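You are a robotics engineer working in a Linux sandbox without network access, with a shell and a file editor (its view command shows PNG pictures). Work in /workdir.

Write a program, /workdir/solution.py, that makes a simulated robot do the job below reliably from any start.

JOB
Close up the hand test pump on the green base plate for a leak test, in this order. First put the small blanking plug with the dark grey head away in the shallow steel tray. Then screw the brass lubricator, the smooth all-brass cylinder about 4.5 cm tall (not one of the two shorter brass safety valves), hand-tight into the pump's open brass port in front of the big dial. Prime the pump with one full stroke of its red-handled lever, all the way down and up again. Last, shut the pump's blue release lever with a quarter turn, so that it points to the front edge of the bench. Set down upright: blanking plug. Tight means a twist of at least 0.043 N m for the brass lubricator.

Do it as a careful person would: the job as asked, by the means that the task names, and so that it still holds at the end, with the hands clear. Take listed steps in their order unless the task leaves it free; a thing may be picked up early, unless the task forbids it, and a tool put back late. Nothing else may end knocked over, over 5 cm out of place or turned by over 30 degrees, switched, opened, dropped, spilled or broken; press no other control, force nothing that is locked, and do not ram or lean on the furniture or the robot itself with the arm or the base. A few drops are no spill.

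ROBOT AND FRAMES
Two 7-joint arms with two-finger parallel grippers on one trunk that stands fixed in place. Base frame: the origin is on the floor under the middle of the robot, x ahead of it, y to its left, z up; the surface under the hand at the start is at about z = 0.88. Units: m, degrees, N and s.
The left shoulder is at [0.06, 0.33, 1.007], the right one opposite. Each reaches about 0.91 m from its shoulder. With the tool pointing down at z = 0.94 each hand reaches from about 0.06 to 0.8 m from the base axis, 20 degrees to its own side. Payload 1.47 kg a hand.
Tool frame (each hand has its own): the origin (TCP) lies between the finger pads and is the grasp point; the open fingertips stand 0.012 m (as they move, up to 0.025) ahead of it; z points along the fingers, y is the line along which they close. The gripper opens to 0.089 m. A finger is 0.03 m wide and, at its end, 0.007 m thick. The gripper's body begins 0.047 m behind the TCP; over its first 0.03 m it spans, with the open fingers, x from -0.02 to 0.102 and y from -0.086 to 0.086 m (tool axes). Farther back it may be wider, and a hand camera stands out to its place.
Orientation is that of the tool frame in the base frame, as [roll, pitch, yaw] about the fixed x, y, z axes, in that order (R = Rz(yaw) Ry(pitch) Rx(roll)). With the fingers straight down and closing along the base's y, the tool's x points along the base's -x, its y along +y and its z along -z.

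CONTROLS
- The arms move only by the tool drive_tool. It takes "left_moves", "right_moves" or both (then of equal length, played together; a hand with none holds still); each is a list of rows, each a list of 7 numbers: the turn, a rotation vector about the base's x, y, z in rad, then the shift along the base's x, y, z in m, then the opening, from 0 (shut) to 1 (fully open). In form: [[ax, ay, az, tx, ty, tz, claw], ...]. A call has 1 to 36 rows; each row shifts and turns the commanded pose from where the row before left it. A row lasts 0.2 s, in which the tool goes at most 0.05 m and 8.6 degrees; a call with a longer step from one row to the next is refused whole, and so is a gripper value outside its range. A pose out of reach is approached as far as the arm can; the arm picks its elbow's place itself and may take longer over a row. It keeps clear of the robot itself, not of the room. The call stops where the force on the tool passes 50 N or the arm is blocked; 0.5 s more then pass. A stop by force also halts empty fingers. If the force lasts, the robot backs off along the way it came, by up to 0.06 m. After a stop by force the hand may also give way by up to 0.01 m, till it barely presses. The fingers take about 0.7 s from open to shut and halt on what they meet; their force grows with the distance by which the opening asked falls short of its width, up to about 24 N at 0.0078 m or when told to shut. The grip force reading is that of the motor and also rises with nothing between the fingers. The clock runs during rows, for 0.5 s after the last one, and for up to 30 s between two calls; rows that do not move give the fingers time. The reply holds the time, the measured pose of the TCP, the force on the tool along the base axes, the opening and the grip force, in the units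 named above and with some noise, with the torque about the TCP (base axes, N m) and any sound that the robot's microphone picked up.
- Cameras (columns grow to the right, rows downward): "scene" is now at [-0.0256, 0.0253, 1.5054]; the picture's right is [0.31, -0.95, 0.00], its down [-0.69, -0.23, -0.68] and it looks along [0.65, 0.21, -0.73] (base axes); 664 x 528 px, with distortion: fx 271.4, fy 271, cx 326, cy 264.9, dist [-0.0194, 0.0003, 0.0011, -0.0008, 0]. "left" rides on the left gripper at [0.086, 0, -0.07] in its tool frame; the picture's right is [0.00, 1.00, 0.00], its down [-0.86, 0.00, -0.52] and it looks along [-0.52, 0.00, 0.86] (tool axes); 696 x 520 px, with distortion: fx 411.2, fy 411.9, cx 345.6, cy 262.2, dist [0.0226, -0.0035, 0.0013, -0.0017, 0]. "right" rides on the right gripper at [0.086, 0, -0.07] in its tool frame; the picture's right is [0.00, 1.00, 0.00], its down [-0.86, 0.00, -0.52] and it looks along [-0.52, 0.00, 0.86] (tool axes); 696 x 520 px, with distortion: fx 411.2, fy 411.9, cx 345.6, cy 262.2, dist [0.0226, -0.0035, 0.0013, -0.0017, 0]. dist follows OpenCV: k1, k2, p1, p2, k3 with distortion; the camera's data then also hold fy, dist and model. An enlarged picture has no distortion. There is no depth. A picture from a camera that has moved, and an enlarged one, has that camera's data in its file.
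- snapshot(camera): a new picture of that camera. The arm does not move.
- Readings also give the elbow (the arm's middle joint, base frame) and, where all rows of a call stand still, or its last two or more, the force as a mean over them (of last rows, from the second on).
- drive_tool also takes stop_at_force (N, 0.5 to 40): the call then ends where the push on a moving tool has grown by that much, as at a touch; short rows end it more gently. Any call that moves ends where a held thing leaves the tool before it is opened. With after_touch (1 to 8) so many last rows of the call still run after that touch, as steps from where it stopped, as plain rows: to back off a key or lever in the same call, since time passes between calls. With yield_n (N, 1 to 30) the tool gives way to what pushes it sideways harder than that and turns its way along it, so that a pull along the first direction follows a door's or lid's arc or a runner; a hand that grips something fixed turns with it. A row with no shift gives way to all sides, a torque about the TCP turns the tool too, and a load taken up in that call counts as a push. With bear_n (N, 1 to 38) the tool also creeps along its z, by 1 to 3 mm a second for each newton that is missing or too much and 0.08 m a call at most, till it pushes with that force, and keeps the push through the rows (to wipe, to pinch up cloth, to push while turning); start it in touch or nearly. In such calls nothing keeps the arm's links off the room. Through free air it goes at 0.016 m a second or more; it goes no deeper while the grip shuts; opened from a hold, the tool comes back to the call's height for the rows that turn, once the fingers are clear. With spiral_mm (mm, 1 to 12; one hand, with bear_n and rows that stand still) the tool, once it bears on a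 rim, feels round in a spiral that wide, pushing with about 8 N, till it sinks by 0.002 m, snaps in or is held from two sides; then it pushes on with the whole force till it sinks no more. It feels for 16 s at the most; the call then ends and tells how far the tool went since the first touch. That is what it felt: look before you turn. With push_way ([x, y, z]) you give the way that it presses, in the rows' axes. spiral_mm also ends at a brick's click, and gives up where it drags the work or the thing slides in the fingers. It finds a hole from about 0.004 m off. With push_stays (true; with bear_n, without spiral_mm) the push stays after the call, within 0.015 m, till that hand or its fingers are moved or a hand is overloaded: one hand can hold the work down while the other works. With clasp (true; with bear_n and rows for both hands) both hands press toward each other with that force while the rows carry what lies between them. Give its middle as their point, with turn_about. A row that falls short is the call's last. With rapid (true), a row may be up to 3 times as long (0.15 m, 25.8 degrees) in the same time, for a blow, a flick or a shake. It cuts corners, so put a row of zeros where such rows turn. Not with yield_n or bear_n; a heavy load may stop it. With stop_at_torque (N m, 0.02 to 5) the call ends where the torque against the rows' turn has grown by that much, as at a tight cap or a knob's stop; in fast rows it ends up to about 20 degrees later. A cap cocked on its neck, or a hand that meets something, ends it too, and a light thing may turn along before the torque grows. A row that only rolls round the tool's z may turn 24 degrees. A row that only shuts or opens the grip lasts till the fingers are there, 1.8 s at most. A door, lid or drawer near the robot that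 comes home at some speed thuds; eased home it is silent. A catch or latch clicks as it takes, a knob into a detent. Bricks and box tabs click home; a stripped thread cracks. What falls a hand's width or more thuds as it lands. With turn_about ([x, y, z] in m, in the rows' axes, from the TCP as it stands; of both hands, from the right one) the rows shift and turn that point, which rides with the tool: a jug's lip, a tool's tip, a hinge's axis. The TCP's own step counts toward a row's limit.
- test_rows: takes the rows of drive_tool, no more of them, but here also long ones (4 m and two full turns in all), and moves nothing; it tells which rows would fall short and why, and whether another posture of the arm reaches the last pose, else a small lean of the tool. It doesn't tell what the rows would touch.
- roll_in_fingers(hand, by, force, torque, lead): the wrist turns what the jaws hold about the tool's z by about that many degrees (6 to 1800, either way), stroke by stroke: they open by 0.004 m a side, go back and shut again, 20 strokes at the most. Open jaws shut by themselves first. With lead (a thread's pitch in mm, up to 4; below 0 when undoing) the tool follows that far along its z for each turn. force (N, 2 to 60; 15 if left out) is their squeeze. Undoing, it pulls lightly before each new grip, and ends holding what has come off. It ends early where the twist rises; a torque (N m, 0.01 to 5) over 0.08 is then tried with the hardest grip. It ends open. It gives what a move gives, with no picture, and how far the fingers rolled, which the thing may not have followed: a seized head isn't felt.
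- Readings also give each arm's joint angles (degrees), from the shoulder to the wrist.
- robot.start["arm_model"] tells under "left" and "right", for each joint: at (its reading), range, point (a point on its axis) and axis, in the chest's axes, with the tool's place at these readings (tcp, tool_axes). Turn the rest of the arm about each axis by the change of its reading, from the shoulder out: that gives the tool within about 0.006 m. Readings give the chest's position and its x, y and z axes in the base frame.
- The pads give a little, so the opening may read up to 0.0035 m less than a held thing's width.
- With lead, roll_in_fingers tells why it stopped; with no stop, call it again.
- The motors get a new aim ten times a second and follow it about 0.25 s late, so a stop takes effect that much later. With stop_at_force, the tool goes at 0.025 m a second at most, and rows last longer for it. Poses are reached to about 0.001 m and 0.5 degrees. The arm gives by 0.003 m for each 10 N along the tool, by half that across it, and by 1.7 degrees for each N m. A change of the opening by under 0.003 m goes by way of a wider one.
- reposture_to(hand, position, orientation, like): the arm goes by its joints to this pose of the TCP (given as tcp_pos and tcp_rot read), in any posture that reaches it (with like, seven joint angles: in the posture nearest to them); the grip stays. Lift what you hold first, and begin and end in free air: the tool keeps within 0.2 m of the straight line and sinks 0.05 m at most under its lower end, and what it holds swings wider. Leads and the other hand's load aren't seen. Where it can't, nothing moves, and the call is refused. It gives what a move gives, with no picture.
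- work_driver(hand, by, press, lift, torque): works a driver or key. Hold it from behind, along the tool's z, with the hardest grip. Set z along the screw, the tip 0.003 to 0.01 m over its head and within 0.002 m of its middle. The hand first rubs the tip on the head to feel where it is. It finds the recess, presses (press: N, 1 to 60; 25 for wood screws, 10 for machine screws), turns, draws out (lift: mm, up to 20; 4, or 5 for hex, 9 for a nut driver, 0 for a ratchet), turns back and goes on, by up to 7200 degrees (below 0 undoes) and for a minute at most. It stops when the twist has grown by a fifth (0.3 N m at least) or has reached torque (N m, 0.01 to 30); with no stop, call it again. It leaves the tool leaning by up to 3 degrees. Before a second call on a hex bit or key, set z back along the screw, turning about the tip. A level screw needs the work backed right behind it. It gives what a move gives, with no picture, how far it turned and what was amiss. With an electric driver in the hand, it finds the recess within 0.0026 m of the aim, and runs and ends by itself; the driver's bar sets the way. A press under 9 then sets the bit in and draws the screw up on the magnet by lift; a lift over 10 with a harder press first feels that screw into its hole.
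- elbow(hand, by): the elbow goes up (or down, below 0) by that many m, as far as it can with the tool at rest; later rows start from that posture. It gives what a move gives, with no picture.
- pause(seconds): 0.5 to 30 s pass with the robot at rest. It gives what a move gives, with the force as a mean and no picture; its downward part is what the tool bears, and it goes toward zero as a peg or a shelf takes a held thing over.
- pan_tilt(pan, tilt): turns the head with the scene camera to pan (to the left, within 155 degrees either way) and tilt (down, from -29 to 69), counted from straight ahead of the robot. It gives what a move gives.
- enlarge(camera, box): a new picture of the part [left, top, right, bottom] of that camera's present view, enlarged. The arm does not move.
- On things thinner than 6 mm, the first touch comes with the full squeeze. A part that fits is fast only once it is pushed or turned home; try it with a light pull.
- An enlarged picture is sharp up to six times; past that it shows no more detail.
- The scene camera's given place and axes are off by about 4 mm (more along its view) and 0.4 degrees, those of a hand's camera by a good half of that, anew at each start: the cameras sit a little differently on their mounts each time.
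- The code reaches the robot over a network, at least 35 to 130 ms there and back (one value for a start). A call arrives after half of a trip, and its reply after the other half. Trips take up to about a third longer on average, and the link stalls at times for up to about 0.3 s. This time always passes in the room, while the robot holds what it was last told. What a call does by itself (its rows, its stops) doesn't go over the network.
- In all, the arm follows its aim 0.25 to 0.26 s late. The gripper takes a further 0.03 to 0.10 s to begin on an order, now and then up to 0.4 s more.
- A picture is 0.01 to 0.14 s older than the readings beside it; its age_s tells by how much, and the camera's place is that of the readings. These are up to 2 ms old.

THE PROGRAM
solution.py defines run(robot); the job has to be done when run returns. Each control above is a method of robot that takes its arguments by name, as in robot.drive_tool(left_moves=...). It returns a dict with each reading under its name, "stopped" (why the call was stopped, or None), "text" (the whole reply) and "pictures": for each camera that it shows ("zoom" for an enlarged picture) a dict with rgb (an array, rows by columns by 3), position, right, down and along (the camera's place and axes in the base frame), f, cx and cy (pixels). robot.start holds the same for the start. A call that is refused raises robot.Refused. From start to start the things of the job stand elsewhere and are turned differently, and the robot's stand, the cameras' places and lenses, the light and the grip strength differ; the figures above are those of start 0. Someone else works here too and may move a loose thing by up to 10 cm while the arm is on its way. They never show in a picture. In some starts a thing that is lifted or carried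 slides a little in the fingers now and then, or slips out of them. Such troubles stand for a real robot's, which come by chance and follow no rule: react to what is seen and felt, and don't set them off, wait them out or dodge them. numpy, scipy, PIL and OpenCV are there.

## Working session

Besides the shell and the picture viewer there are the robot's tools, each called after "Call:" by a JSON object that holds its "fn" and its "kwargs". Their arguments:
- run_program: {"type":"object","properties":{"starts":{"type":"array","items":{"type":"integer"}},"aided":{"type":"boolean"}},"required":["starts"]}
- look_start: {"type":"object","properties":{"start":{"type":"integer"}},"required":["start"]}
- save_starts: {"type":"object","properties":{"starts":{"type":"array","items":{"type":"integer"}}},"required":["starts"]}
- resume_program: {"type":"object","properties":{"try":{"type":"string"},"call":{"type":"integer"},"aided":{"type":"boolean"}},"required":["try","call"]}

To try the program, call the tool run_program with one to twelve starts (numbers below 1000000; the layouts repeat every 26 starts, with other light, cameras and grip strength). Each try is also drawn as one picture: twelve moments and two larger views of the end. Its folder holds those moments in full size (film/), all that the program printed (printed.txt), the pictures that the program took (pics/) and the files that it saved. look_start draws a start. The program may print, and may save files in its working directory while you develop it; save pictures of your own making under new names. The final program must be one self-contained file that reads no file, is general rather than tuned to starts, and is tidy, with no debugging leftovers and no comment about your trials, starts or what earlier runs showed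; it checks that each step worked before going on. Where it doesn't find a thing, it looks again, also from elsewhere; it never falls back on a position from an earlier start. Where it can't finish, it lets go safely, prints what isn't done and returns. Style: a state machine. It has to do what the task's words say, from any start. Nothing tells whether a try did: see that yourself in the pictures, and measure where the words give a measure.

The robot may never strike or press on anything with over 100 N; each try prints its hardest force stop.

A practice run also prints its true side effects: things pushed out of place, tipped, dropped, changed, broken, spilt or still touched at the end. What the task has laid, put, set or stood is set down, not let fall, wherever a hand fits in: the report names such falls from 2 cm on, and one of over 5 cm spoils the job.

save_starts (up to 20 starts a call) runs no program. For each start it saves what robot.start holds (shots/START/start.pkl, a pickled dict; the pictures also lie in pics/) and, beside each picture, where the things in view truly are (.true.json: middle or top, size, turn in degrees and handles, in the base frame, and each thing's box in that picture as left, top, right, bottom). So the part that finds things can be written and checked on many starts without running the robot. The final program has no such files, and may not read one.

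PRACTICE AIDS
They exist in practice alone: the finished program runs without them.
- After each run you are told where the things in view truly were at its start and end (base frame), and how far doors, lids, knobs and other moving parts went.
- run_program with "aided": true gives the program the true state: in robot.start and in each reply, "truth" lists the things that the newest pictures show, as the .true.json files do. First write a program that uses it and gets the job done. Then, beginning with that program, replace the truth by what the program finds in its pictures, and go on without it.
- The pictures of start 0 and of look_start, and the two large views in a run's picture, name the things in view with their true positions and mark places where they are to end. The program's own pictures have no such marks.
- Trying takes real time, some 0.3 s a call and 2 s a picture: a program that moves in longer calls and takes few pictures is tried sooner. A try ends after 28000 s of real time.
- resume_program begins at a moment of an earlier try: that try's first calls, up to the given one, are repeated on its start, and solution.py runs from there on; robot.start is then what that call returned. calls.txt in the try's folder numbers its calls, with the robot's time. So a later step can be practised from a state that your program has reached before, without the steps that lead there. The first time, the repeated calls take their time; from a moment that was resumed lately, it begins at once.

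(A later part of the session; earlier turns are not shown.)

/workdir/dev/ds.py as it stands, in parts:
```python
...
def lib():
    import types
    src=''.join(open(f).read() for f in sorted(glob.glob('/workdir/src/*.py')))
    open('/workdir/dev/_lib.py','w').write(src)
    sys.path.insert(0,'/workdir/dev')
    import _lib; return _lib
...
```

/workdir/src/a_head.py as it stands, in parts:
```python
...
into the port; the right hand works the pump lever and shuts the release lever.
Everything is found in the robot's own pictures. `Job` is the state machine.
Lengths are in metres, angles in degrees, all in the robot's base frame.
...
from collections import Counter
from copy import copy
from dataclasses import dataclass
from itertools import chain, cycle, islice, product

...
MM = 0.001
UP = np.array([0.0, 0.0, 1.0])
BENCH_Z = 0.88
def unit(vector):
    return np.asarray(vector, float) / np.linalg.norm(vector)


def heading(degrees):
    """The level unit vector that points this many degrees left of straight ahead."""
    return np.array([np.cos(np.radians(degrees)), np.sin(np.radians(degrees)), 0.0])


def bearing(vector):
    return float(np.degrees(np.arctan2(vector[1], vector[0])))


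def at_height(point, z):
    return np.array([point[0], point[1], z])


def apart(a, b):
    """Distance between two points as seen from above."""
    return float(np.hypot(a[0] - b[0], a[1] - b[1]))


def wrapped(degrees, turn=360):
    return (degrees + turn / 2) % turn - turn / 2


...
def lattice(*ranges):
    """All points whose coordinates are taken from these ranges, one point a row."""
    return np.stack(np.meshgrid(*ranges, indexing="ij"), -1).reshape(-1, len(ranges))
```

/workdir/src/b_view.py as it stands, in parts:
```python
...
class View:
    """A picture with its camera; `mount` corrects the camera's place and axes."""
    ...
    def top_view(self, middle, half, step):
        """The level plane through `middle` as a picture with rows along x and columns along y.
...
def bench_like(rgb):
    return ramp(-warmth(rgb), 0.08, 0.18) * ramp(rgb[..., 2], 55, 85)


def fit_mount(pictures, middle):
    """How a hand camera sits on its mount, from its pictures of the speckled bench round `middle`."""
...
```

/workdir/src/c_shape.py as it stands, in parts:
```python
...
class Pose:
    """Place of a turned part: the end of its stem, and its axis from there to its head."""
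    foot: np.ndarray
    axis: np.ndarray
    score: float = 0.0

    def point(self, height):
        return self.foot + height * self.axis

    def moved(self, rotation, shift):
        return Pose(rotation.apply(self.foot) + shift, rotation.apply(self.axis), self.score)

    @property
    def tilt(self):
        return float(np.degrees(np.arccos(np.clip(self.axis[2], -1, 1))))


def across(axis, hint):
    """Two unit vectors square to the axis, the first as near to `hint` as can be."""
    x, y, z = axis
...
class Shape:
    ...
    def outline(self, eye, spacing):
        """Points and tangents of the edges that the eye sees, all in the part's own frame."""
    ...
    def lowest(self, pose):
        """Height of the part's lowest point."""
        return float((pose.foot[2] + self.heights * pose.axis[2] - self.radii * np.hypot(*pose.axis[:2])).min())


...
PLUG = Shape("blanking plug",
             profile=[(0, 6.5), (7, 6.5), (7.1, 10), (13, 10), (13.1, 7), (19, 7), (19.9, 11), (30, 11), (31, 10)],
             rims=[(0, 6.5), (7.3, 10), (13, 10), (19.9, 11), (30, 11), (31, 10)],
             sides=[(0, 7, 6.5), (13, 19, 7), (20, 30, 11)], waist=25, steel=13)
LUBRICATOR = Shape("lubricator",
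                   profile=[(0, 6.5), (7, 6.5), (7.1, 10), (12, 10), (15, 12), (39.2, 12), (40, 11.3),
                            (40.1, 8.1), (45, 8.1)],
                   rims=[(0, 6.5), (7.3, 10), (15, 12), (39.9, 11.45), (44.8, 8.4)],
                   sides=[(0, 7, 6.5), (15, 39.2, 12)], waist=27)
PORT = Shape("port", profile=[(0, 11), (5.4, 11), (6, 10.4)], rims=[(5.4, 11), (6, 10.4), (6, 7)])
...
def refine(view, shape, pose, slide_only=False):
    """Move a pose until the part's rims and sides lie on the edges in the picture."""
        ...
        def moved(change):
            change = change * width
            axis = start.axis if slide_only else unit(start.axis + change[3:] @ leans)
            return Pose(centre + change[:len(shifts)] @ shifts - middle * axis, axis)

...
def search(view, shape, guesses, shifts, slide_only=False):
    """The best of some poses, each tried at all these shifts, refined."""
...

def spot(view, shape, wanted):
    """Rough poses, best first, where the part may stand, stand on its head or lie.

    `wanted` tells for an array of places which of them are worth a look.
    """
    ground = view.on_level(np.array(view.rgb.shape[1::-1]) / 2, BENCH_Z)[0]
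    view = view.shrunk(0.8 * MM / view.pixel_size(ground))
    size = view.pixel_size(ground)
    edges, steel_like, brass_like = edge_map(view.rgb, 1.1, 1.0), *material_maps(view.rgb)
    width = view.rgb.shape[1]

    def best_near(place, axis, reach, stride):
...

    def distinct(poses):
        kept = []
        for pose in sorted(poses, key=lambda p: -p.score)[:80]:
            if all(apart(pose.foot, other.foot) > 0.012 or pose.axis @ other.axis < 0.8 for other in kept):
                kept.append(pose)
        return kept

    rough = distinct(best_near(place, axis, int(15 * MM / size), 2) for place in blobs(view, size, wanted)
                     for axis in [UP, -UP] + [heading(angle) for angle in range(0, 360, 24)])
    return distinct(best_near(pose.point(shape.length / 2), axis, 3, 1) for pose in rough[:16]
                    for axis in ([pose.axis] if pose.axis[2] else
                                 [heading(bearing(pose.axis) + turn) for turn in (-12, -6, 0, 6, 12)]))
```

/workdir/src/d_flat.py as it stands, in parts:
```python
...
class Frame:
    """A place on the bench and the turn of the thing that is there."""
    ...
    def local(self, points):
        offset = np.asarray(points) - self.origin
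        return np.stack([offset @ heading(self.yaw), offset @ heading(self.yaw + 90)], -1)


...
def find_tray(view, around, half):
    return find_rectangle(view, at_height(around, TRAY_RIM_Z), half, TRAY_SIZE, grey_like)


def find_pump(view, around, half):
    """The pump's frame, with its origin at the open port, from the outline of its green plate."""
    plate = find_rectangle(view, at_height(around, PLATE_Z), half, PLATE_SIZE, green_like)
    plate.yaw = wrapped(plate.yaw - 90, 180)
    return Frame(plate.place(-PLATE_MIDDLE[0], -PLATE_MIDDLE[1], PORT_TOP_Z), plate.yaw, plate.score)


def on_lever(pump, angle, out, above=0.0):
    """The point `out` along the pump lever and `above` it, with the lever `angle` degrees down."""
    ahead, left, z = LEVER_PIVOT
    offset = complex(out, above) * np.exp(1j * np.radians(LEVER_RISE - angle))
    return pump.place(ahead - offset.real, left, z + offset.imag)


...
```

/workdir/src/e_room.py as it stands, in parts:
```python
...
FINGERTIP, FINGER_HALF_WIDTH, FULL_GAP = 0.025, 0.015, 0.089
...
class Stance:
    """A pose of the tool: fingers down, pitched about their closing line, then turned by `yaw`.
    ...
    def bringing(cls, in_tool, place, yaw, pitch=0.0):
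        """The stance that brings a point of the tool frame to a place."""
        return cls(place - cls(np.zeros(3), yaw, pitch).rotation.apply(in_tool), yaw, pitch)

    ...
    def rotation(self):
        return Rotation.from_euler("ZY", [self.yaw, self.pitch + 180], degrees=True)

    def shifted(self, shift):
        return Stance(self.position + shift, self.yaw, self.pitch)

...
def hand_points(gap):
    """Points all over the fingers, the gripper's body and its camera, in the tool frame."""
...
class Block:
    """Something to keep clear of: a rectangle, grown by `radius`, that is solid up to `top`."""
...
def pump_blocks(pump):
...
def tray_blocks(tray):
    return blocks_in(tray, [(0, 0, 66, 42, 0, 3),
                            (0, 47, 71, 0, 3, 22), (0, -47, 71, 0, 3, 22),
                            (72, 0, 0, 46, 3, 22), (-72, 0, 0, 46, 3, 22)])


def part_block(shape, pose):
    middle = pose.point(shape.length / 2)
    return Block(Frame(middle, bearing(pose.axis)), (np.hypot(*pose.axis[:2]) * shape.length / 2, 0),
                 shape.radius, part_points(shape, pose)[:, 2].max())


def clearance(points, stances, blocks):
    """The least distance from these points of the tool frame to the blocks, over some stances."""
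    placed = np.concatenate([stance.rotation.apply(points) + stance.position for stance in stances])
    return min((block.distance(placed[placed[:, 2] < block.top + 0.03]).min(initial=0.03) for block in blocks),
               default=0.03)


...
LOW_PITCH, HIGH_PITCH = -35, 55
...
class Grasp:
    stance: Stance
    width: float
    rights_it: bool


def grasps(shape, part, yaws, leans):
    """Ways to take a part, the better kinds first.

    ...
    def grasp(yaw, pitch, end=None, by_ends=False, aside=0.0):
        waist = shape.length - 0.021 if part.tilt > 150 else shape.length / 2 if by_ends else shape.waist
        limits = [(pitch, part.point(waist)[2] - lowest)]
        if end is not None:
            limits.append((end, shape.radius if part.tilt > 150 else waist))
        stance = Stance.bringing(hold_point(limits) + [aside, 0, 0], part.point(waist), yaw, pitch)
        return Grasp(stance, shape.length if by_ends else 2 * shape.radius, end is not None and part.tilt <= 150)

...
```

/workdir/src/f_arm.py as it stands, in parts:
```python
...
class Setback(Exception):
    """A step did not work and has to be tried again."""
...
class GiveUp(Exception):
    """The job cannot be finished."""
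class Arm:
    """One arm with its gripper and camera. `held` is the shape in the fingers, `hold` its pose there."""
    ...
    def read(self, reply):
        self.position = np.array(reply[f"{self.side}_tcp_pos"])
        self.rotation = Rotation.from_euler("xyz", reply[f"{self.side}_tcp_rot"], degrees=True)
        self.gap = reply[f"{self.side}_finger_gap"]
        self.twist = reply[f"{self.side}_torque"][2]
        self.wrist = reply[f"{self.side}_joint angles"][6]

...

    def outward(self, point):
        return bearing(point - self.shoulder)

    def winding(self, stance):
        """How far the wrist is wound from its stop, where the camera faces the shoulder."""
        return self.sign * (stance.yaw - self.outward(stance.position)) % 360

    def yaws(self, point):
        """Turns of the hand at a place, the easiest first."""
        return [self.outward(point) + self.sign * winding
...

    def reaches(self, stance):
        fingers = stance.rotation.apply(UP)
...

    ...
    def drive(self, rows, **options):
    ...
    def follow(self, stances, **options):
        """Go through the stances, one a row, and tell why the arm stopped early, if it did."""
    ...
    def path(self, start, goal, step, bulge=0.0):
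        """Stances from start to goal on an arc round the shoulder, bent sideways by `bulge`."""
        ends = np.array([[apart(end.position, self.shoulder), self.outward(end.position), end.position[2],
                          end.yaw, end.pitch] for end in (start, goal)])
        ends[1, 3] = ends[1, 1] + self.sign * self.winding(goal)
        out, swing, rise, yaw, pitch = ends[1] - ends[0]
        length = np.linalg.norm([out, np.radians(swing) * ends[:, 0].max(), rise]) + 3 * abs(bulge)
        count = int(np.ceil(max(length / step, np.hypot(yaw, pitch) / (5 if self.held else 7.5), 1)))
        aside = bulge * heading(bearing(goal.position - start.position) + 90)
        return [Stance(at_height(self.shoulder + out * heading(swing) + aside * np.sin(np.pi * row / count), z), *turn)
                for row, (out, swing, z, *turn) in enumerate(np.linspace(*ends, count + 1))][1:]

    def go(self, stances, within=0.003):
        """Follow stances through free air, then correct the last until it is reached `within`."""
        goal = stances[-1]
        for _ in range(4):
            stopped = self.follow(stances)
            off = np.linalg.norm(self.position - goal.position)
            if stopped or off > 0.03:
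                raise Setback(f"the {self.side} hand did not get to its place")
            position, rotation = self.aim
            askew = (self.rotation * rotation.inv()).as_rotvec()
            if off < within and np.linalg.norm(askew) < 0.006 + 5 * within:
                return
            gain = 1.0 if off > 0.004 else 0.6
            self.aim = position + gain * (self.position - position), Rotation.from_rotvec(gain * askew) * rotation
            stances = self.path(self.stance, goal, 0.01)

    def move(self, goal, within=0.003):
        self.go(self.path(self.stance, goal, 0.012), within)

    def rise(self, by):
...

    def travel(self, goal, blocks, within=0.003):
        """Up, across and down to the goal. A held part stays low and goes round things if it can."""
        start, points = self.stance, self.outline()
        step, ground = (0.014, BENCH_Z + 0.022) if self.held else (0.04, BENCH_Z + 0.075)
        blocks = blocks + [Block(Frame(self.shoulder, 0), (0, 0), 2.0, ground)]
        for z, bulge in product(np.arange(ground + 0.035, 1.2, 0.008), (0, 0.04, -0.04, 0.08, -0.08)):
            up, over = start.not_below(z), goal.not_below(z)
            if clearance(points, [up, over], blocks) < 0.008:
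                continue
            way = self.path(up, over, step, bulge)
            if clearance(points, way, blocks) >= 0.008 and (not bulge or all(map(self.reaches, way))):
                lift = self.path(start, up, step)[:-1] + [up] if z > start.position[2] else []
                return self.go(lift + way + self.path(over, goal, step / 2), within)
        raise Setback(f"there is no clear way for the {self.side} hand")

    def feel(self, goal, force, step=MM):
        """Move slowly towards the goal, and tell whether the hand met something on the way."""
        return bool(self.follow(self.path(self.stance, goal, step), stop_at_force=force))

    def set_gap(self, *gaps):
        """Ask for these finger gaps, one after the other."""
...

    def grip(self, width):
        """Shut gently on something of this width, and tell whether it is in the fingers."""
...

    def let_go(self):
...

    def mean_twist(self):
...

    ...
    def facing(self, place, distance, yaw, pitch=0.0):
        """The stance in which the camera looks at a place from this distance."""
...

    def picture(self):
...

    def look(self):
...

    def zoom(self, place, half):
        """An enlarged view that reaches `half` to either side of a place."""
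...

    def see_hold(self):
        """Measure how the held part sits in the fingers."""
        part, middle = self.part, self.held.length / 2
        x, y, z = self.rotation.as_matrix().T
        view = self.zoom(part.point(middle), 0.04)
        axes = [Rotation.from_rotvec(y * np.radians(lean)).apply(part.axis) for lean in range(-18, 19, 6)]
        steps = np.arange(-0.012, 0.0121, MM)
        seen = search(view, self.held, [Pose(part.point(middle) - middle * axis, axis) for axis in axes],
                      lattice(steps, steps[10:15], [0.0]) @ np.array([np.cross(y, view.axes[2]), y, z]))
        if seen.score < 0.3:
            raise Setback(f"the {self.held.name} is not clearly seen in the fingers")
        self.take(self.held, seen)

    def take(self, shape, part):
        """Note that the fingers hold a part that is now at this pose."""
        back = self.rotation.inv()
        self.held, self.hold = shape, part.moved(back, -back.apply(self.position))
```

```bash
cd /workdir && python3 - <<'E'
p='src/f_arm.py'; s=open(p).read()
s=s.replace('''        return self.sign * (stance.yaw - self.outward(stance.position)) % 360
''','''        return (self.sign * (stance.yaw - self.outward(stance.position)) + 10) % 360 - 10
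''')
s=s.replace('''        ends[1, 3] = ends[1, 1] + self.sign * self.winding(goal)
''','')
s=s.replace('''    def go(self, stances, within=0.003):''','''    def towards(self, goal, step):
        """The short way from here to a goal nearby."""
        start = self.stance
        return self.path(start, Stance(goal.position, start.yaw + wrapped(goal.yaw - start.yaw), goal.pitch), step)

    def go(self, stances, within):''')
s=s.replace("stances = self.path(self.stance, goal, 0.01)","stances = self.towards(goal, 0.01)")
s=s.replace("self.go(self.path(self.stance, goal, 0.012), within)","self.go(self.towards(goal, 0.012), within)")
s=s.replace("self.follow(self.path(self.stance, goal, step), stop_at_force=force)","self.follow(self.towards(goal, step), stop_at_force=force)")
s=s.replace('''        start, points = self.stance, self.outline()
''','''        start, points = self.stance, self.outline()
        goal = Stance(goal.position, self.outward(goal.position) + self.sign * self.winding(goal), goal.pitch)
''')
s=s.replace("lift = self.path(start, up, step)[:-1] + [up] if","lift = self.path(start, up, step) if")
a=s.index('    def see_hold(self):'); b=s.index('    def take(self')
s=s[:a]+'''    def see_hold(self):
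        """Measure how the held part sits in the fingers, in case it has slid."""
        half, closing = self.held.length / 2, self.rotation.apply([0, 1, 0])
        middle = self.part.point(half)
        view = self.zoom(middle, 0.04)
        sight = unit(middle - view.eye)
        axes = [Rotation.from_rotvec(closing * np.radians(lean)).apply(self.part.axis) for lean in range(-18, 19, 6)]
        shifts = lattice(np.arange(-12, 13), np.arange(-2, 3)) * MM @ [np.cross(closing, sight), closing]
        seen = search(view, self.held, [Pose(middle - half * axis, axis) for axis in axes], shifts)
        if seen.score < 0.3:
            raise Setback(f"the {self.held.name} is not clearly seen in the fingers")
        slid = seen.point(half) - middle
        if np.linalg.norm(slid) < 0.003:
            seen.foot -= 0.7 * (slid @ sight) * sight  # one picture tells distance poorly
        self.take(self.held, seen)

'''+s[b:]
s=s.replace('''    def outward(self, point):''','''    @property
    def upright_pitch(self):
        """The pitch of the hand at which the held part is upright; None if it is held by its ends."""
        x, y, z = self.hold.axis
        return float(np.degrees(np.arctan2(x, -z))) if abs(y) < 0.5 else None

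    def outward(self, point):''')
open(p,'w').write(s)
p='src/e_room.py'; s=open(p).read()
s=s.replace('''    width: float
    rights_it: bool
''','''    width: float

    @property
    def gap(self):
        return self.width + 0.016
''').replace(", end is not None and part.tilt <= 150)",")")
open(p,'w').write(s)
E
cat > src/g_job.py <<'E'
# --------------------------------------------------------------------------- the job

WORK_AREA = np.array([0.48, 0.12, BENCH_Z])
PARKED = {"left": Stance(np.array([0.25, 0.44, 1.22]), 70), "right": Stance(np.array([0.3, -0.33, 1.25]), -25)}
TIGHT = 0.12  # N m, well above the least twist that counts as tight
MOST_VISITS = 14


class Job:
    """The state machine. Each state does one thing, checks it, and returns the next state."""

    def __init__(self, robot):
        self.robot = robot
        self.left, self.right = Arm(robot, "left"), Arm(robot, "right")
        self.agenda = [("blanking plug stood in the tray", PLUG, self.survey),
                       ("lubricator screwed in hand-tight", LUBRICATOR, self.find_part),
                       ("pump primed with one full stroke", None, self.prime),
                       ("release lever shut", None, self.shut_release),
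                       ("blanking plug seen in the tray at the end", PLUG, self.check_plug)]
        self.scene = self.pump = self.tray = None
        self.known, self.failed_grasps, self.failed_spots, self.misses = {}, [], [], 0

    @property
    def shape(self):
        return self.agenda[0][1]

    def run(self):
        state, visits = self.agenda[0][2], Counter()
        while state:
            visits[len(self.agenda), state] += 1
            if visits[len(self.agenda), state] > MOST_VISITS:
                raise GiveUp("too many attempts have failed")
            try:
                state = state()
            except Slipped as slip:
                print(f"Setback: {slip}.")
                self.known[self.shape] = Pose(at_height(self.left.position, BENCH_Z), UP)
                self.left.held, state = None, self.find_part
            except Setback as setback:
                print(f"Setback: {setback}.")

    def step_done(self):
        print(f"Done: {self.agenda.pop(0)[0]}.")
        return self.agenda[0][2] if self.agenda else None

    def stand_down(self):
        """Put down whatever is still held, and take both hands clear."""
        for hand in (self.right, self.left):
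            with suppress(Setback, self.robot.Refused):
                if hand.held:
                    hand.feel(hand.stance.shifted(-0.15 * UP), 2.5, 2 * MM)
            with suppress(Setback, self.robot.Refused):
                if hand.aim_gap == 0:
                    hand.let_go()
                self.park(hand)

    # ----- getting about and looking

    def blocks(self, without=None):
        """Everything known to be in the way."""
        fixed = (pump_blocks(self.pump) if self.pump else []) + (tray_blocks(self.tray) if self.tray else [])
        return fixed + [part_block(shape, pose) for shape, pose in self.known.items() if shape is not without]

    def travel(self, hand, goal, within=0.003):
        hand.travel(goal, self.blocks(without=hand.held), within)

    def park(self, hand):
        if np.linalg.norm(hand.position - PARKED[hand.side].position) > 0.01:
            self.travel(hand, PARKED[hand.side], within=0.01)

    def face(self, place, distance):
        """Point the left camera at a place, from another side after each miss; False if it can't be."""
        hand, blocks, points = self.left, self.blocks(), hand_points(FULL_GAP)
        for farther, pitch, yaw in product((0, 0.04, 0.08, 0.14), (0, -15), np.roll(hand.yaws(place), -3 * self.misses)):
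            stance = hand.facing(place, distance + farther, yaw, pitch)
            if hand.reaches(stance) and clearance(points, [stance], blocks) > 0.015:
                self.travel(hand, stance, within=0.006)
                if hand.aim_gap < FULL_GAP:
                    hand.set_gap(FULL_GAP)
                return True
        return False

    def hand_views(self, places=None, distance=0.38):
        """Wide views from the left hand, of these places or else of all the bench in its reach."""
        if places is None:
            places = [self.left.shoulder + out * heading(swing)
                      for out, swing in ((0.55, -35), (0.3, -55), (0.3, -5), (0.3, 45), (0.6, 10))]
        for place in places:
            if self.face(at_height(place, BENCH_Z), distance):
                yield self.left.look()

    def head_views(self):
        """Enlarged views from the head of the bench in the left hand's reach."""
        self.park(self.left)
        for out, swing in ((0.22, 20), (0.42, -35)):
            box = self.scene.box(at_height(self.left.shoulder + out * heading(swing), BENCH_Z), 0.3)
            yield View(self.robot.enlarge(camera="scene", box=box)["pictures"]["zoom"])

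    def in_reach(self, places):
        return np.linalg.norm((places - self.left.shoulder)[:, :2], axis=1) < 0.76

    def free_spot(self, near):
        """A place with bare bench all round it, in easy reach of the left hand."""
        step, below = 0.005, at_height(self.left.shoulder, BENCH_Z)
        image, seen, places = self.scene.top_view(below, 0.6, step)
        room = step * cv2.distanceTransform(((bench_like(image) > 0.5) & seen).astype(np.uint8), cv2.DIST_L2, 5)
        for block in self.blocks(without=self.left.held) + self.failed_spots:
            room = np.minimum(room, block.distance(places))
        awkward = np.maximum(np.abs(np.linalg.norm(places - below, axis=-1) - 0.35) - 0.1, 0)
        cost = awkward + 0.12 * np.linalg.norm(places - near, axis=-1) - np.minimum(room, 0.1)
        return places[np.unravel_index(cost.argmin(), cost.shape)]

    def avoid_spot(self, place):
        self.failed_spots.append(Block(Frame(place, 0), (0, 0), 0, BENCH_Z))

    # ----- finding things

    def survey(self):
        """Take the hands out of the way, and see from the head roughly where things are."""
        self.park(self.right)
        self.park(self.left)
        self.robot.pan_tilt(pan=15, tilt=55)
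        self.scene = View(self.robot.snapshot(camera="scene")["pictures"]["scene"])
        pump = find_pump(self.scene, WORK_AREA, 0.35)
        self.pump = pump if pump.score > 0.08 else None

        def wanted(places):
            return self.in_reach(places) & (pump_blocks(pump)[0].distance(places) > 0.02)

        for view, shape in product(self.head_views(), (PLUG, LUBRICATOR)):
            for pose in spot(view, shape, wanted, [UP])[:1]:
                if pose.score > (self.known[shape].score if shape in self.known else 0.3):
                    self.known[shape] = pose
        return self.calibrate

    def calibrate(self):
        """Find how the left camera sits on its mount."""
        patch, pictures = self.free_spot(PARKED["left"].position), []
        for distance, winding in ((0.19, 200), (0.29, 115), (0.19, 35)):
            self.travel(self.left, self.left.facing(patch, distance, self.left.outward(patch) + winding), within=0.006)
            pictures.append(self.left.picture())
        mount = fit_mount(pictures, patch)
        if mount is None and len(self.failed_spots) < 2:
            self.avoid_spot(patch)
            raise Setback("the bench shows too little pattern there")
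        self.left.mount = np.zeros(6) if mount is None else mount
        return self.locate_port

    def locate_port(self):
        shifts = lattice(np.arange(-28, 29), np.arange(-28, 29), [0]) * MM
        for view in chain([self.scene], self.hand_views()):
            pump = find_pump(view, WORK_AREA, 0.35)
            if pump.score < 0.08:
                continue
            self.pump = pump
            self.travel(self.left, self.left.facing(pump.origin, 0.24, pump.yaw + 5))
            guess = Pose(pump.origin - PORT.length * UP, UP)
            port = search(self.left.zoom(pump.origin, 0.055), PORT, [guess], shifts, slide_only=True)
            if port.score > 0.5:
                pump.origin = port.point(PORT.length)
                return self.locate_tray
        raise GiveUp("the pump's open port was not found")

    def locate_tray(self):
        for view in chain([self.scene], self.hand_views()):
            lead = find_tray(view, WORK_AREA, 0.4)
            if lead.score > 0.3 and self.face(lead.origin, 0.28):
                tray = find_tray(self.left.look(), lead.origin, 0.13)
                if tray.score > 0.5:
                    self.tray = tray
                    return self.find_part
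        raise GiveUp("the steel tray was not found")

    def find_part(self):
        """Follow up leads, nearest and cheapest first, until a close look confirms one."""
        for lead in self.leads():
            part = self.inspect(lead)
            if part:
                self.known[self.shape], self.misses = part, 0
                return self.pick
        self.misses += 1
        if self.misses > 2:
            raise GiveUp(f"the {self.shape.name} was not found")
        raise Setback(f"the {self.shape.name} is not to be seen from here")

    def leads(self):
        last = self.known.get(self.shape)
        if last and last.score:
            yield last
        nearby = self.hand_views([last.foot] if last else [], 0.3)
        for view in chain(nearby, self.head_views(), self.hand_views()):
            poses = spot(view, self.shape, self.in_reach, ANY_WAY)[:3]
            yield from (pose for pose in poses if pose.score > max(0.22, 0.6 * poses[0].score))

    def inspect(self, lead):
        """The part's exact pose from a close look at a lead, or None if it isn't there."""
        shape, half = self.shape, self.shape.length / 2
        if not self.face(lead.point(half), 0.18):
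            return None
        view = self.left.zoom(lead.point(half), 0.05)
        rough = spot(view, shape, self.in_reach, ANY_WAY)[:3]
        poses = [refine(view, shape, pose) for pose in rough if pose.score > max(0.15, 0.6 * rough[0].score)]
        poses = [pose for pose in poses if pose.score > 0.45 and -0.006 < shape.lowest(pose) - BENCH_Z < 0.032]
        if not poses:
            return None
        part = max(poses, key=lambda pose: pose.score)
        middle = part.point(half)
        if not 8 < part.tilt < 172:
            axis = UP * np.sign(part.axis[2])
            part = Pose(middle - half * axis, axis, part.score)
        ground = max([BENCH_Z] + [block.top for block in self.blocks()
                                  if block.top <= PLATE_Z and block.distance(at_height(middle, 0)) < 0])
        if shape.lowest(part) < ground + 0.004:
            sight = middle - view.eye
            part.foot = part.foot + sight * (ground - shape.lowest(part)) / sight[2]
        return part

    # ----- handling the parts

    def best_grasp(self, part):
        """The grasp of the best kind that is in reach and leaves room round the hand, or None."""
        hand, options = self.left, []
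        blocks = [block for block in self.blocks(without=self.shape) if block.top > self.shape.lowest(part) + 0.002]
        foot_in_tool = UP * (self.shape.waist + 0.015)
        leans = sorted((0, -12, -24), key=lambda lean: self.shape is PLUG and not self.tray_stance(foot_in_tool, lean))
        for rank, kind in enumerate(grasps(self.shape, part, hand.yaws(part.foot), leans)):
            for grasp in kind:
                room = clearance(hand_points(grasp.gap), [grasp.stance], blocks)
                if room > -0.002 and hand.reaches(grasp.stance) and hand.reaches(grasp.stance.shifted(0.05 * UP)):
                    failures = sum(apart(stance.position, grasp.stance.position) < 0.004
                                   and abs(wrapped(stance.yaw - grasp.stance.yaw)) < 30 for stance in self.failed_grasps)
                    options.append((rank + 4 * failures + max(0.012 - room, 0) / 0.006, len(options), grasp))
        return min(options)[2] if options else None

    def pick(self):
        hand, shape, part = self.left, self.shape, self.known[self.shape]
        grasp = self.best_grasp(part)
        if grasp is None:
            raise GiveUp(f"the {shape.name} lies where the hand cannot take it")
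        self.failed_grasps.append(grasp.stance)
        hand.set_gap(grasp.gap)
        self.travel(hand, grasp.stance.shifted(0.05 * UP), within=0.0015)
        if not hand.feel(grasp.stance, 4, 0.004):
            hand.move(grasp.stance, within=0.001)
            middle = part.point(shape.length / 2)
            seen = refine(hand.zoom(middle, 0.04), shape, part)
            if seen.score > 0.35 and np.linalg.norm(seen.point(shape.length / 2) - middle) < 0.004:
                if hand.grip(grasp.width):
                    hand.take(shape, part)
                    self.failed_grasps.clear()
                    return self.route
                hand.let_go()
        print(f"Setback: the {shape.name} was not where the fingers expected it.")
        hand.rise(0.05)
        return self.find_part

    def route(self):
        """Choose where the held part goes: to its place if it is held suitably, else to bare bench."""
        pitch = self.left.upright_pitch
        if pitch is not None and self.shape is LUBRICATOR and abs(pitch) < 15:
            return self.insert
        if pitch is not None and self.shape is PLUG and abs(pitch) < 30 and self.tray_stance(self.left.hold.foot, pitch):
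            return self.put_in_tray
        return self.set_aside

    def roomy(self, stances):
        """Those of the stances that the left hand reaches and can open in."""
        hand = self.left
        points, blocks = hand_points(hand.gap + 0.016 if hand.held else 0.04), self.blocks(without=self.shape)
        blocks = [block for block in blocks if block.top > TRAY_FLOOR_Z]
        return (stance for stance in stances if hand.reaches(stance) and hand.reaches(stance.shifted(0.04 * UP))
                and clearance(points, [stance], blocks) > 0.008)

    def tray_stance(self, foot_in_tool, pitch):
        """A stance that stands the plug in the tray, as near its middle as can be; or None."""
        if self.tray is None:
            return None
        feet = [self.tray.place(along, 0, TRAY_FLOOR_Z) for along in (0, 0.015, -0.015, 0.03, -0.03)]
        return next(self.roomy(Stance.bringing(foot_in_tool, foot, yaw, pitch)
                               for foot in feet for yaw in self.left.yaws(foot)[:6]), None)

    def aside_stance(self, place):
        """A stance that stands the held part at a place, or else lays it so that it can be stood up."""
        hand, shape, pitch = self.left, self.shape, self.left.upright_pitch
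        stands = pitch is not None and LOW_PITCH - 12 < pitch < HIGH_PITCH + 12
        if not stands:
            pitch = 0 if pitch is None else wrapped(pitch - 100, 180) + 10
        pitch = np.clip(pitch, LOW_PITCH - 6, HIGH_PITCH + 6)
        options = []
        for yaw in hand.yaws(place):
            stance = Stance.bringing(hand.hold.point(shape.length / 2), place, yaw, pitch)
            stance = stance.shifted(UP * (BENCH_Z - shape.lowest(hand.hold.moved(stance.rotation, stance.position))))
            part = hand.hold.moved(stance.rotation, stance.position)
            if stands or any(self.roomy(grasp.stance for grasp in grasps(shape, part, hand.yaws(place), [0])[0])):
                options.append(stance)
        stance = next(self.roomy(options), None)
        if stance is None:
            self.avoid_spot(place)
            raise Setback(f"there is no room to put the {shape.name} down there")
        return stance

    def set_down(self, stance):
        """Lower the held part until it touches, and let go only if that is at the right height."""
        hand = self.left
        self.travel(hand, stance.shifted(0.035 * UP), within=0.002)
        touched = hand.feel(stance.shifted(0.007 * UP), 2.5, 0.003) or hand.feel(stance.shifted(-0.007 * UP), 2.5)
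        if not touched or hand.position[2] > stance.position[2] + 0.005:
            hand.rise(0.03)
            raise Setback(f"the {self.shape.name} did not touch down where it should")
        self.known[self.shape] = hand.part
        hand.let_go()
        hand.rise(0.05)

    def set_aside(self):
        place = self.free_spot(self.left.position)
        self.travel(self.left, self.aside_stance(place).shifted(0.035 * UP))
        self.left.see_hold()
        self.set_down(self.aside_stance(place))
        return self.find_part if self.tray else self.locate_tray

    def put_in_tray(self):
        hand = self.left
        stance = self.tray_stance(hand.hold.foot, hand.upright_pitch)
        if stance is None:
            return self.set_aside
        self.travel(hand, stance.shifted(0.04 * UP))
        before, tray = self.tray, find_tray(hand.look(), self.tray.origin, 0.12)
        self.tray = tray if tray.score > 0.25 else None
        if self.tray is None or apart(tray.origin, before.origin) > 0.012:
            print("Setback: the tray is not where it was.")
            return self.route
        hand.see_hold()
        stance = self.tray_stance(hand.hold.foot, hand.upright_pitch)
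        if stance is None:
            return self.set_aside
        self.set_down(stance)
        return self.check_plug

    def check_plug(self):
        """See that the plug stands upright on the tray's floor."""
        plug = self.inspect(self.known[PLUG])
        if self.face(self.tray.origin, 0.28):
            tray = find_tray(self.left.look(), self.tray.origin, 0.13)
            self.tray = tray if tray.score > 0.4 else None
        if plug and self.tray and plug.tilt < 8 and (np.abs(self.tray.local(plug.foot)) < TRAY_FLOOR / 2 - 0.008).all():
            self.known[PLUG] = plug
            return self.step_done()
        print("Setback: the blanking plug is not seen upright in the tray.")
        return self.find_part if self.tray else self.locate_tray

    # ----- the port

    def over_port(self, height):
        foot = self.pump.origin + height * UP
        return Stance.bringing(self.left.hold.foot, foot, self.pump.yaw + 5, self.left.upright_pitch)

    def insert(self):
        """Stand the lubricator in the port, feeling round for the hole if it meets the rim."""
        hand = self.left
        self.travel(hand, self.over_port(0.012))
        hand.see_hold()
        if self.route() != self.insert:
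            return self.set_aside
        hand.move(self.over_port(0.006), within=0.0007)
        hand.feel(self.over_port(-0.009), 3)
        if hand.part.foot[2] > PORT_TOP_Z - 0.0035:
            hand.drive([[0] * 7] * 3, bear_n=5, spiral_mm=6, push_way=[0, 0, -1])
        if hand.part.foot[2] > PORT_TOP_Z - 0.0025 or apart(hand.part.foot, self.pump.origin) > 0.005:
            hand.rise(0.015)
            raise Setback("the lubricator did not go into the port")
        hand.let_go()
        self.known[LUBRICATOR] = Pose(at_height(self.pump.origin, PORT_SEAT_Z + MM), UP, 1.0)
        return self.screw

    def sits_in_port(self):
        expected = self.known[LUBRICATOR]
        seen = refine(self.left.zoom(expected.point(LUBRICATOR.length / 2), 0.04), LUBRICATOR, expected)
        return seen.score > 0.35 and seen.tilt < 8 and np.linalg.norm(seen.foot - expected.foot) < 0.004

    def screw(self):
        """Turn the lubricator in, stroke by stroke within the room beside the dial, until it is tight."""
        hand, width = self.left, 2 * LUBRICATOR.radius
        centre = at_height(self.pump.origin, PORT_SEAT_Z + LUBRICATOR.length - MM)
        first, last = self.pump.yaw + 26, max(self.pump.yaw - 20, hand.outward(centre) + 12)
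        stroke = [Stance(centre, yaw) for yaw in np.linspace(first, last, 12)]
        snug = tight = False
        for count in range(32):
            hand.set_gap(width + 0.011)
            hand.move(stroke[0], within=0.0012)
            if tight or (count == 0 and not self.sits_in_port()) or not hand.grip(width):
                break
            if snug:
                tight, snug = self.tighten(stroke[0]), False
            else:
                snug = bool(hand.follow(stroke[1:], stop_at_torque=0.1))
        hand.set_gap(width + 0.016)
        seated = tight and self.sits_in_port()
        hand.rise(0.06)
        if seated:
            return self.step_done()
        print("Setback: the lubricator is not tight in the port.")
        return self.find_part

    def tighten(self, start):
        """Turn on in small steps, and tell whether the twist has come up to hand-tight."""
        hand = self.left
        rest = hand.mean_twist()
        for turn in range(2, 22, 2):
            hand.follow([Stance(start.position, start.yaw - turn)])
            twist = hand.mean_twist() - rest
            if twist > TIGHT:
                return True
        return twist > 0.7 * TIGHT

    # ----- the levers

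    def see_from_right(self, measure, place, distance):
        """Measure a lever in the right camera's picture, looking from another side if need be."""
        hand = self.right
        self.park(self.left)
        for turn, farther in ((0, 0), (-25, 0.04), (-50, 0.08)):
            self.travel(hand, hand.facing(place, distance + farther, self.pump.yaw + turn), within=0.006)
            hand.set_gap(0.07)
            view = hand.look()
            angle = measure(view, self.pump)
            if angle is not None:
                return view, angle
        raise GiveUp("a lever of the pump was not found")

    def on_handle(self, angle):
        return Stance(on_lever(self.pump, angle, 0.183, 0.0075), self.pump.yaw, 5 - angle)

    def swing_lever(self, end):
        """Move the gripped pump lever to one of its ends, and tell whether its stop was felt there."""
        hand = self.right
        start = 5 - hand.stance.pitch
        way = np.sign(end - LEVER_TRAVEL / 2)
        if way * (end - start) > 6 and hand.follow(
                [self.on_handle(angle) for angle in np.arange(start + 2 * way, end - 3 * way, 2 * way)]):
            return False
        slowly = np.arange(5 - hand.stance.pitch + way / 2, end + 7 * way, way / 2)
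        stopped = hand.follow([self.on_handle(angle) for angle in slowly], stop_at_force=8)
        return bool(stopped) and way * (5 - hand.stance.pitch - end) > -1.5 and hand.gap > 0.018

    def prime(self):
        """Take the red handle, and work the lever all the way down and up again."""
        hand, above = self.right, on_lever(self.pump, 0, 0.19)
        view, angle = self.see_from_right(lever_angle, above, 0.2)
        plate = find_pump(view, self.pump.place(*PLATE_MIDDLE), 0.03)
        if plate.score > 0.1 and abs(plate.yaw - self.pump.yaw) < 5:
            self.pump.yaw = plate.yaw
        grasp = self.on_handle(angle if angle > 4 else 0)
        hand.set_gap(0.05)
        hand.move(grasp.shifted(0.05 * UP), within=0.0015)
        worked = not hand.feel(grasp, 6, 0.004) and hand.grip(0.0235) and all(
            self.swing_lever(end) for end in [0] * (angle > 4) + [LEVER_TRAVEL, 0])
        hand.let_go()
        hand.rise(0.05)
        if not worked or self.see_from_right(lever_angle, above, 0.2)[1] > 4:
            raise Setback("the pump lever did not make its full stroke")
        return self.step_done()

    def behind_blade(self, angle):
        """The stance in which the shut fingertips touch the blue lever when it is at this angle."""
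        yaw = self.pump.yaw
        touch = (0.055 - 0.013 * angle / 90) * heading(yaw + 180 + angle) + 0.0065 * heading(yaw + 270 + angle)
        corner = FINGER_HALF_WIDTH * heading(yaw) - 0.007 * heading(yaw + 90)
        return Stance(self.pump.place(*RELEASE_PIVOT) + touch + corner + 0.013 * UP, yaw)

    def shut_release(self):
        """Push the blue lever round to its stop, until it is seen pointing to the front."""
        hand = self.right
        angle = self.see_from_right(release_angle, self.pump.place(-0.025, -0.2, RELEASE_PIVOT[2]), 0.19)[1]
        if angle < 3:
            self.park(hand)
            return self.step_done()
        start = self.behind_blade(angle + 18)
        hand.set_gap(0)
        hand.move(start.shifted(0.035 * UP), within=0.0015)
        if not hand.feel(start, 6, 0.004):
            hand.follow([self.behind_blade(at) for at in np.arange(angle + 15, 20, -3)])
            hand.follow([self.behind_blade(at) for at in np.arange(20, -12, -1)], stop_at_force=6)
            hand.move(hand.stance.shifted(0.008 * heading(self.pump.yaw - 90)))
        hand.rise(0.05)
        return self.shut_release


def run(robot):
    job = Job(robot)
    try:
        job.run()
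    except (GiveUp, robot.Refused) as reason:
        print(f"Stopping: {reason}.")
    job.stand_down()
    for step, _, _ in job.agenda:
        print(f"Not done: {step}.")
E
python3 - <<'E'
p='/workdir/src/a_head.py'; s=open(p).read()
s=s.replace("from copy import copy","from contextlib import suppress\nfrom copy import copy").replace("chain, cycle, islice, product","chain, product")
open(p,'w').write(s)
p='/workdir/src/c_shape.py'; s=open(p).read()
s=s.replace('''def spot(view, shape, wanted):
    """Rough poses, best first, where the part may stand, stand on its head or lie.
''','''ANY_WAY = [UP, -UP] + [heading(angle) for angle in range(0, 360, 24)]


def spot(view, shape, wanted, axes):
    """Rough poses, best first, where the part may rest with its axis along one of `axes`.
''').replace('''    rough = distinct(best_near(place, axis, int(15 * MM / size), 2) for place in blobs(view, size, wanted)
                     for axis in [UP, -UP] + [heading(angle) for angle in range(0, 360, 24)])
''','''    rough = distinct(best_near(place, axis, int(15 * MM / size), 2)
                     for place in blobs(view, size, wanted) for axis in axes)
''')
open(p,'w').write(s)
E
cat > dev/trace.py <<'E'


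# ======================= development tracing (not in the final file)
import time as _time, json as _json
_log = open('trace.txt', 'w', buffering=1)
def _fmt(x):
    if isinstance(x, Pose): return 'Pose(%s t%.0f h%.0f s%.2f)' % (np.round(x.foot, 4).tolist(), x.tilt, bearing(x.axis), x.score)
    if isinstance(x, Frame): return 'Frame(%s y%.1f s%.2f)' % (np.round(x.origin, 4).tolist(), x.yaw, x.score)
    if isinstance(x, Stance): return 'St(%s y%.0f p%.1f)' % (np.round(x.position, 4).tolist(), x.yaw, x.pitch)
    if isinstance(x, Grasp): return 'Grasp(%s w%.3f)' % (_fmt(x.stance), x.width)
    if isinstance(x, (list, tuple)): return '[' + ', '.join(map(_fmt, x[:3])) + ']'
    if isinstance(x, np.ndarray): return str(np.round(x, 4).tolist())
    if isinstance(x, float): return '%.3f' % x
    if callable(x): return getattr(x, '__name__', '?')
    return str(x)[:70]
def _wrap(owner, name, tag='  '):
    f = owner[name] if isinstance(owner, dict) else getattr(owner, name)
    def g(*a, **k):
        if tag == '': _log.write('== %s  call %d t %.0f\n' % (name, _S['n'], _S['t']))
        r = f(*a, **k)
        if tag: _log.write('%s%s -> %s\n' % (tag, name, _fmt(r)))
        return r
    g.__name__ = name
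    owner.__setitem__(name, g) if isinstance(owner, dict) else setattr(owner, name, g)
_S = dict(n=0, t=0, truth={})
for _n in 'find_pump find_tray spot refine fit_mount lever_angle release_angle'.split(): _wrap(globals(), _n)
for _n in 'survey calibrate locate_port locate_tray find_part pick set_aside put_in_tray check_plug insert screw prime shut_release stand_down'.split(): _wrap(Job, _n, '')
for _n in 'inspect best_grasp free_spot aside_stance tighten swing_lever sits_in_port'.split(): _wrap(Job, _n)
for _n in 'mean_twist'.split(): _wrap(Arm, _n)
class _Robot:
    def __init__(self, robot): self._r, self.start, self.Refused = robot, robot.start, robot.Refused
    def __getattr__(self, name):
        def call(**k):
            o = getattr(self._r, name)(**k); _S['n'] += 1; _S['t'] = o.get('t', _S['t'])
            if name == 'drive_tool':
                h = 'left' if 'left_moves' in k else 'right'
                opts = {a: b for a, b in k.items() if 'moves' not in a}
                _log.write('      #%d %s n%d %s p%s r%s g%.4f F%s J%s el%.2f %s %s %s\n' % (_S['n'], h[0], len(k[h + '_moves']), opts or '', o[h + '_tcp_pos'], o[h + '_tcp_rot'], o[h + '_finger_gap'], o[h + '_wrist_force'],
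                    np.round(o[h + '_joint angles']).astype(int).tolist(), o[h + '_elbow'][2], ('STOP ' + o['stopped'][:75]) if o['stopped'] else '', o.get('heard', ''), ['REACH ' + str(o[a]) for a in o if 'out of reach' in a] or ''))
            else: _log.write('    #%d %s %s\n' % (_S['n'], name, k))
            for t in o.get('truth', []):
                if t['name'] in ('blanking plug', 'brass lubricator', 'steel parts tray', 'pump lever', 'release lever') and 'centre' in t:
                    v = (t['centre'], t.get('tilt'), t.get('now'))
                    old = _S['truth'].get(t['name'])
                    if old is None or np.abs(np.subtract(old[0], v[0])).max() > 0.0015 or abs((old[1] or 0) - (v[1] or 0)) > 1:
                        _S['truth'][t['name']] = v; _log.write('    TRUTH %s %s\n' % (t['name'], v))
            return o
        return call
_run, _print = run, print
def print(*a):
    _print(*a); _log.write('>> ' + ' '.join(map(str, a)) + '\n')
def run(robot):
    _run(_Robot(robot)); _print('calls', _S['n'], 't', _S['t'])
E
cat > dev/build.sh <<'E'
#!/bin/bash
# usage: build.sh [extra dev files...]
cd /workdir && cat src/*.py "$@" > solution.py && python3 -c "import ast;ast.parse(open('solution.py').read())" && wc -l solution.py
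E
chmod +x dev/build.sh; dev/build.sh dev/trace.py; python3 -m pyflakes solution.py 2>&1 | head; awk 'length>120{print FILENAME": "FNR}' src/*.py
```

```text
1476 solution.py
python3.13: No module named pyflakes
src/g_job.py: 74
src/g_job.py: 231
src/g_job.py: 262
```

```bash
cd /workdir && wc -l src/*.py && cat > dev/t_room.py <<'E'
from ds import *
S=lib(); np.set_printoptions(precision=4,suppress=True)
import time
pump=S.Frame(np.array([0.595,0.065,0.908]),0); B=S.pump_blocks(pump); pts=S.hand_points(0.035); print(len(pts))
for yaw in (-30,-20,0,5,26,35): print(yaw,round(S.clearance(pts,[S.Stance(np.array([0.595,0.065,0.945]),yaw)],B),4))
for sh in (S.PLUG,S.LUBRICATOR):
  for ax,z in ((S.UP,0.88),(-S.UP,0.88+sh.length),(S.heading(200),0.88+sh.radius)):
    p=S.Pose(np.array([0.35,0.3,z]),ax)
    for kind in S.grasps(sh,p,[45],[0,-12]):
        for g in kind[:2]:
            st=g.stance; low=(st.rotation.apply(S.hand_points(g.gap))+st.position)[:,2].min()
            print(sh.name[:5],ax.round(1),st.position,round(st.yaw),st.pitch,'waist in tool',st.rotation.inv().apply(p.point(sh.waist)-st.position),'low %.4f'%low)
t=time.time(); S.clearance(pts,[S.Stance(np.array([0.595,0.065,0.945]),0)]*30,B); print(time.time()-t)
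E
cd dev && timeout 100 python3 -u t_room.py
```

```text
   59 src/a_head.py
  127 src/b_view.py
  248 src/c_shape.py
  118 src/d_flat.py
  153 src/e_room.py
  222 src/f_arm.py
  496 src/g_job.py
 1423 total
564
-30 0.0103
-20 0.0128
0 0.0128
5 0.0128
26 0.0111
35 0.009
blank [0. 0. 1.] [0.35 0.3  0.92] 45 0 waist in tool [ 0.    -0.     0.015] low 0.8950
blank [0. 0. 1.] [0.3478 0.2978 0.9197] 45 -12 waist in tool [ 0.    -0.     0.015] low 0.8921
blank [-0. -0. -1.] [0.3368 0.2868 0.9136] 45 -35 waist in tool [ 0.0006 -0.      0.0333] low 0.8845
blank [-0. -0. -1.] [0.3638 0.3138 0.9098] 45 55 waist in tool [-0.0083  0.      0.0296] low 0.8831
blank [-0. -0. -1.] [0.35  0.3   0.916] 45 0 waist in tool [ 0.   -0.    0.03] low 0.8910
blank [-0.9 -0.3  0. ] [0.3206 0.2893 0.9122] 20 -35.0 waist in tool [ 0.007 -0.     0.021] low 0.8831
blank [-0.9 -0.3  0. ] [0.3147 0.2871 0.9096] -160 55.0 waist in tool [-0.008 -0.     0.021] low 0.8830
blank [-0.9 -0.3  0. ] [0.3265 0.2914 0.908 ] -160 0 waist in tool [0.    0.    0.017] low 0.8830
blank [-0.9 -0.3  0. ] [0.3265 0.2914 0.908 ] 20 0 waist in tool [0.    0.    0.017] low 0.8830
blank [-0.9 -0.3  0. ] [0.3354 0.2947 0.908 ] -70 0 waist in tool [-0.     -0.0095  0.017 ] low 0.8830
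blank [-0.9 -0.3  0. ] [0.3327 0.3022 0.908 ] -70 0 waist in tool [-0.008  -0.0095  0.017 ] low 0.8830
lubri [0. 0. 1.] [0.35  0.3   0.922] 45 0 waist in tool [ 0.    -0.     0.015] low 0.8970
lubri [0. 0. 1.] [0.3478 0.2978 0.9217] 45 -12 waist in tool [ 0.    -0.     0.015] low 0.8941
lubri [-0. -0. -1.] [0.3374 0.2874 0.9142] 45 -35 waist in tool [-0.0053  0.      0.0235] low 0.8851
lubri [-0. -0. -1.] [0.3638 0.3138 0.9098] 45 55 waist in tool [0.0015 0.     0.0227] low 0.8831
lubri [-0. -0. -1.] [0.35  0.3   0.916] 45 0 waist in tool [ 0.    -0.     0.018] low 0.8910
lubri [-0.9 -0.3  0. ] [0.3172 0.288  0.9121] 20 -35.0 waist in tool [0.005 0.    0.021] low 0.8830
lubri [-0.9 -0.3  0. ] [0.3122 0.2863 0.9098] -160 55.0 waist in tool [-0.007 -0.     0.021] low 0.8832
lubri [-0.9 -0.3  0. ] [0.3246 0.2908 0.908 ] -160 0 waist in tool [0.    0.    0.016] low 0.8830
lubri [-0.9 -0.3  0. ] [0.3246 0.2908 0.908 ] 20 0 waist in tool [0.    0.    0.016] low 0.8830
lubri [-0.9 -0.3  0. ] [0.3289 0.2923 0.908 ] -70 0 waist in tool [ 0.     -0.0045  0.016 ] low 0.8830
lubri [-0.9 -0.3  0. ] [0.3261 0.2998 0.908 ] -70 0 waist in tool [-0.008  -0.0045  0.016 ] low 0.8830
0.01917743682861328
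```

Call:
{"fn": "run_program", "kwargs": {"starts": [0], "aided": true}}

```text
start 0: the program ran to its end; ended at 839 s after 457 calls; force stops 0; side effects: none; picture: runs/011_start0/film.png
truly, at the start (base frame, m): blanking plug middle [0.328, 0.107, 0.895], turned -176.0 degrees; steel parts tray top [0.576, 0.212, 0.883], turned -91.0 degrees; test port middle [0.595, 0.065, 0.898], turned -90.0 degrees; pump lever middle [0.584, -0.03, 1.033], turned to -0.0 degrees (shut 0.0, open 30.0); release lever middle [0.585, -0.131, 0.929], turned to 90.0 degrees (shut 0.0, open 90.0); rubber stamp middle [0.411, -0.15, 0.919], turned -80.0 degrees; brass lubricator middle [0.441, 0.1, 0.902], turned -90.0 degrees; pen middle [0.341, -0.03, 0.885], turned -85.0 degrees; index card middle [0.426, -0.015, 0.88], turned -87.0 degrees; polishing mop middle [0.48, -0.39, 0.985], turned to 0.0 degrees (shut 0.0, open 360.0); steel parts tray middle [0.576, 0.212, 0.891], turned -1.0 degrees
truly, at the end (base frame, m): blanking plug middle [0.572, 0.21, 0.899], turned -16.0 degrees; steel parts tray top [0.576, 0.212, 0.883], turned -91.0 degrees; test port middle [0.595, 0.065, 0.898], turned -90.0 degrees; pump lever middle [0.584, -0.03, 1.033], turned to -0.0 degrees (shut 0.0, open 30.0); release lever middle [0.559, -0.105, 0.929], turned to -0.0 degrees (shut 0.0, open 90.0); polishing mop middle [0.48, -0.39, 0.985], turned to 0.0 degrees (shut 0.0, open 360.0); polisher switch middle [0.412, -0.383, 0.908], turned to 0.0 degrees (shut 0.0, open 50.0); ink pad middle [0.29, -0.425, 0.888], turned -90.0 degrees; rubber stamp middle [0.411, -0.15, 0.919], turned -80.0 degrees; union nut on the bent pipe middle [0.525, 0.486, 0.885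], turned -90.0 degrees; pressure gauge middle [0.552, 0.533, 0.89], turned -89.0 degrees
truly, parts that move: pump lever turns from 0 (shut) to 30 (open) degrees: -0 at the start, -0 to 29.7 on the way, -0 at the end; release lever turns from 0 (shut) to 90 (open) degrees: 90 at the start, -0 to 90 on the way, -0 at the end; polishing mop turns from 0 (shut) to 360 (open) degrees: 0 at the start, 0 to 0 on the way, 0 at the end; polisher switch turns from 0 (shut) to 50 (open) degrees: 0 at the start, 0 to 0 on the way, 0 at the end; valve lever turns from 0 (shut) to 60 (open) degrees: -0 at the start, -0 to -0 on the way, -0 at the end; gauge needle turns from 0 (shut) to 272 (open) degrees: -0 at the start, -0 to -0 on the way, -0 at the end; pump ram slides from -1 (shut) to 20 (open) mm: 0 at the start, 0 to 0 on the way, 0 at the end
Setback: the blanking plug was not where the fingers expected it.
Setback: the blanking plug slipped out of the fingers.
solution.py:351: RuntimeWarning: Mean of empty slice.
  pose.score = float(likelihood(edges, colours.mean()))
  ret = ret.dtype.type(ret / rcount)
Setback: the blanking plug was not where the fingers expected it.
Setback: the blanking plug slipped out of the fingers.
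Setback: the blanking plug was not where the fingers expected it.
Done: blanking plug stood in the tray.
Setback: the lubricator did not go into the port.
Setback: the lubricator did not go into the port.
Setback: the lubricator did not touch down where it should.
Setback: the lubricator did not touch down where it should.
Setback: the lubricator did not touch down where it should.
Setback: the lubricator did not touch down where it should.
Setback: the lubricator did not touch down where it should.
Setback: the lubricator slipped out of the fingers.
Setback: the lubricator was not where the fingers expected it.
Setback: the lubricator slipped out of the fingers.
Setback: the lubricator was not where the fingers expected it.
Setback: the lubricator slipped out of the fingers.
Setback: the lubricator was not where the fingers expected it.
Setback: the lubricator slipped out of the fingers.
Done: lubricator screwed in hand-tight.
Done: pump primed with one full stroke.
Done: release lever shut.
Done: blanking plug seen in the tray at the end.
calls 457 t 839.0
```

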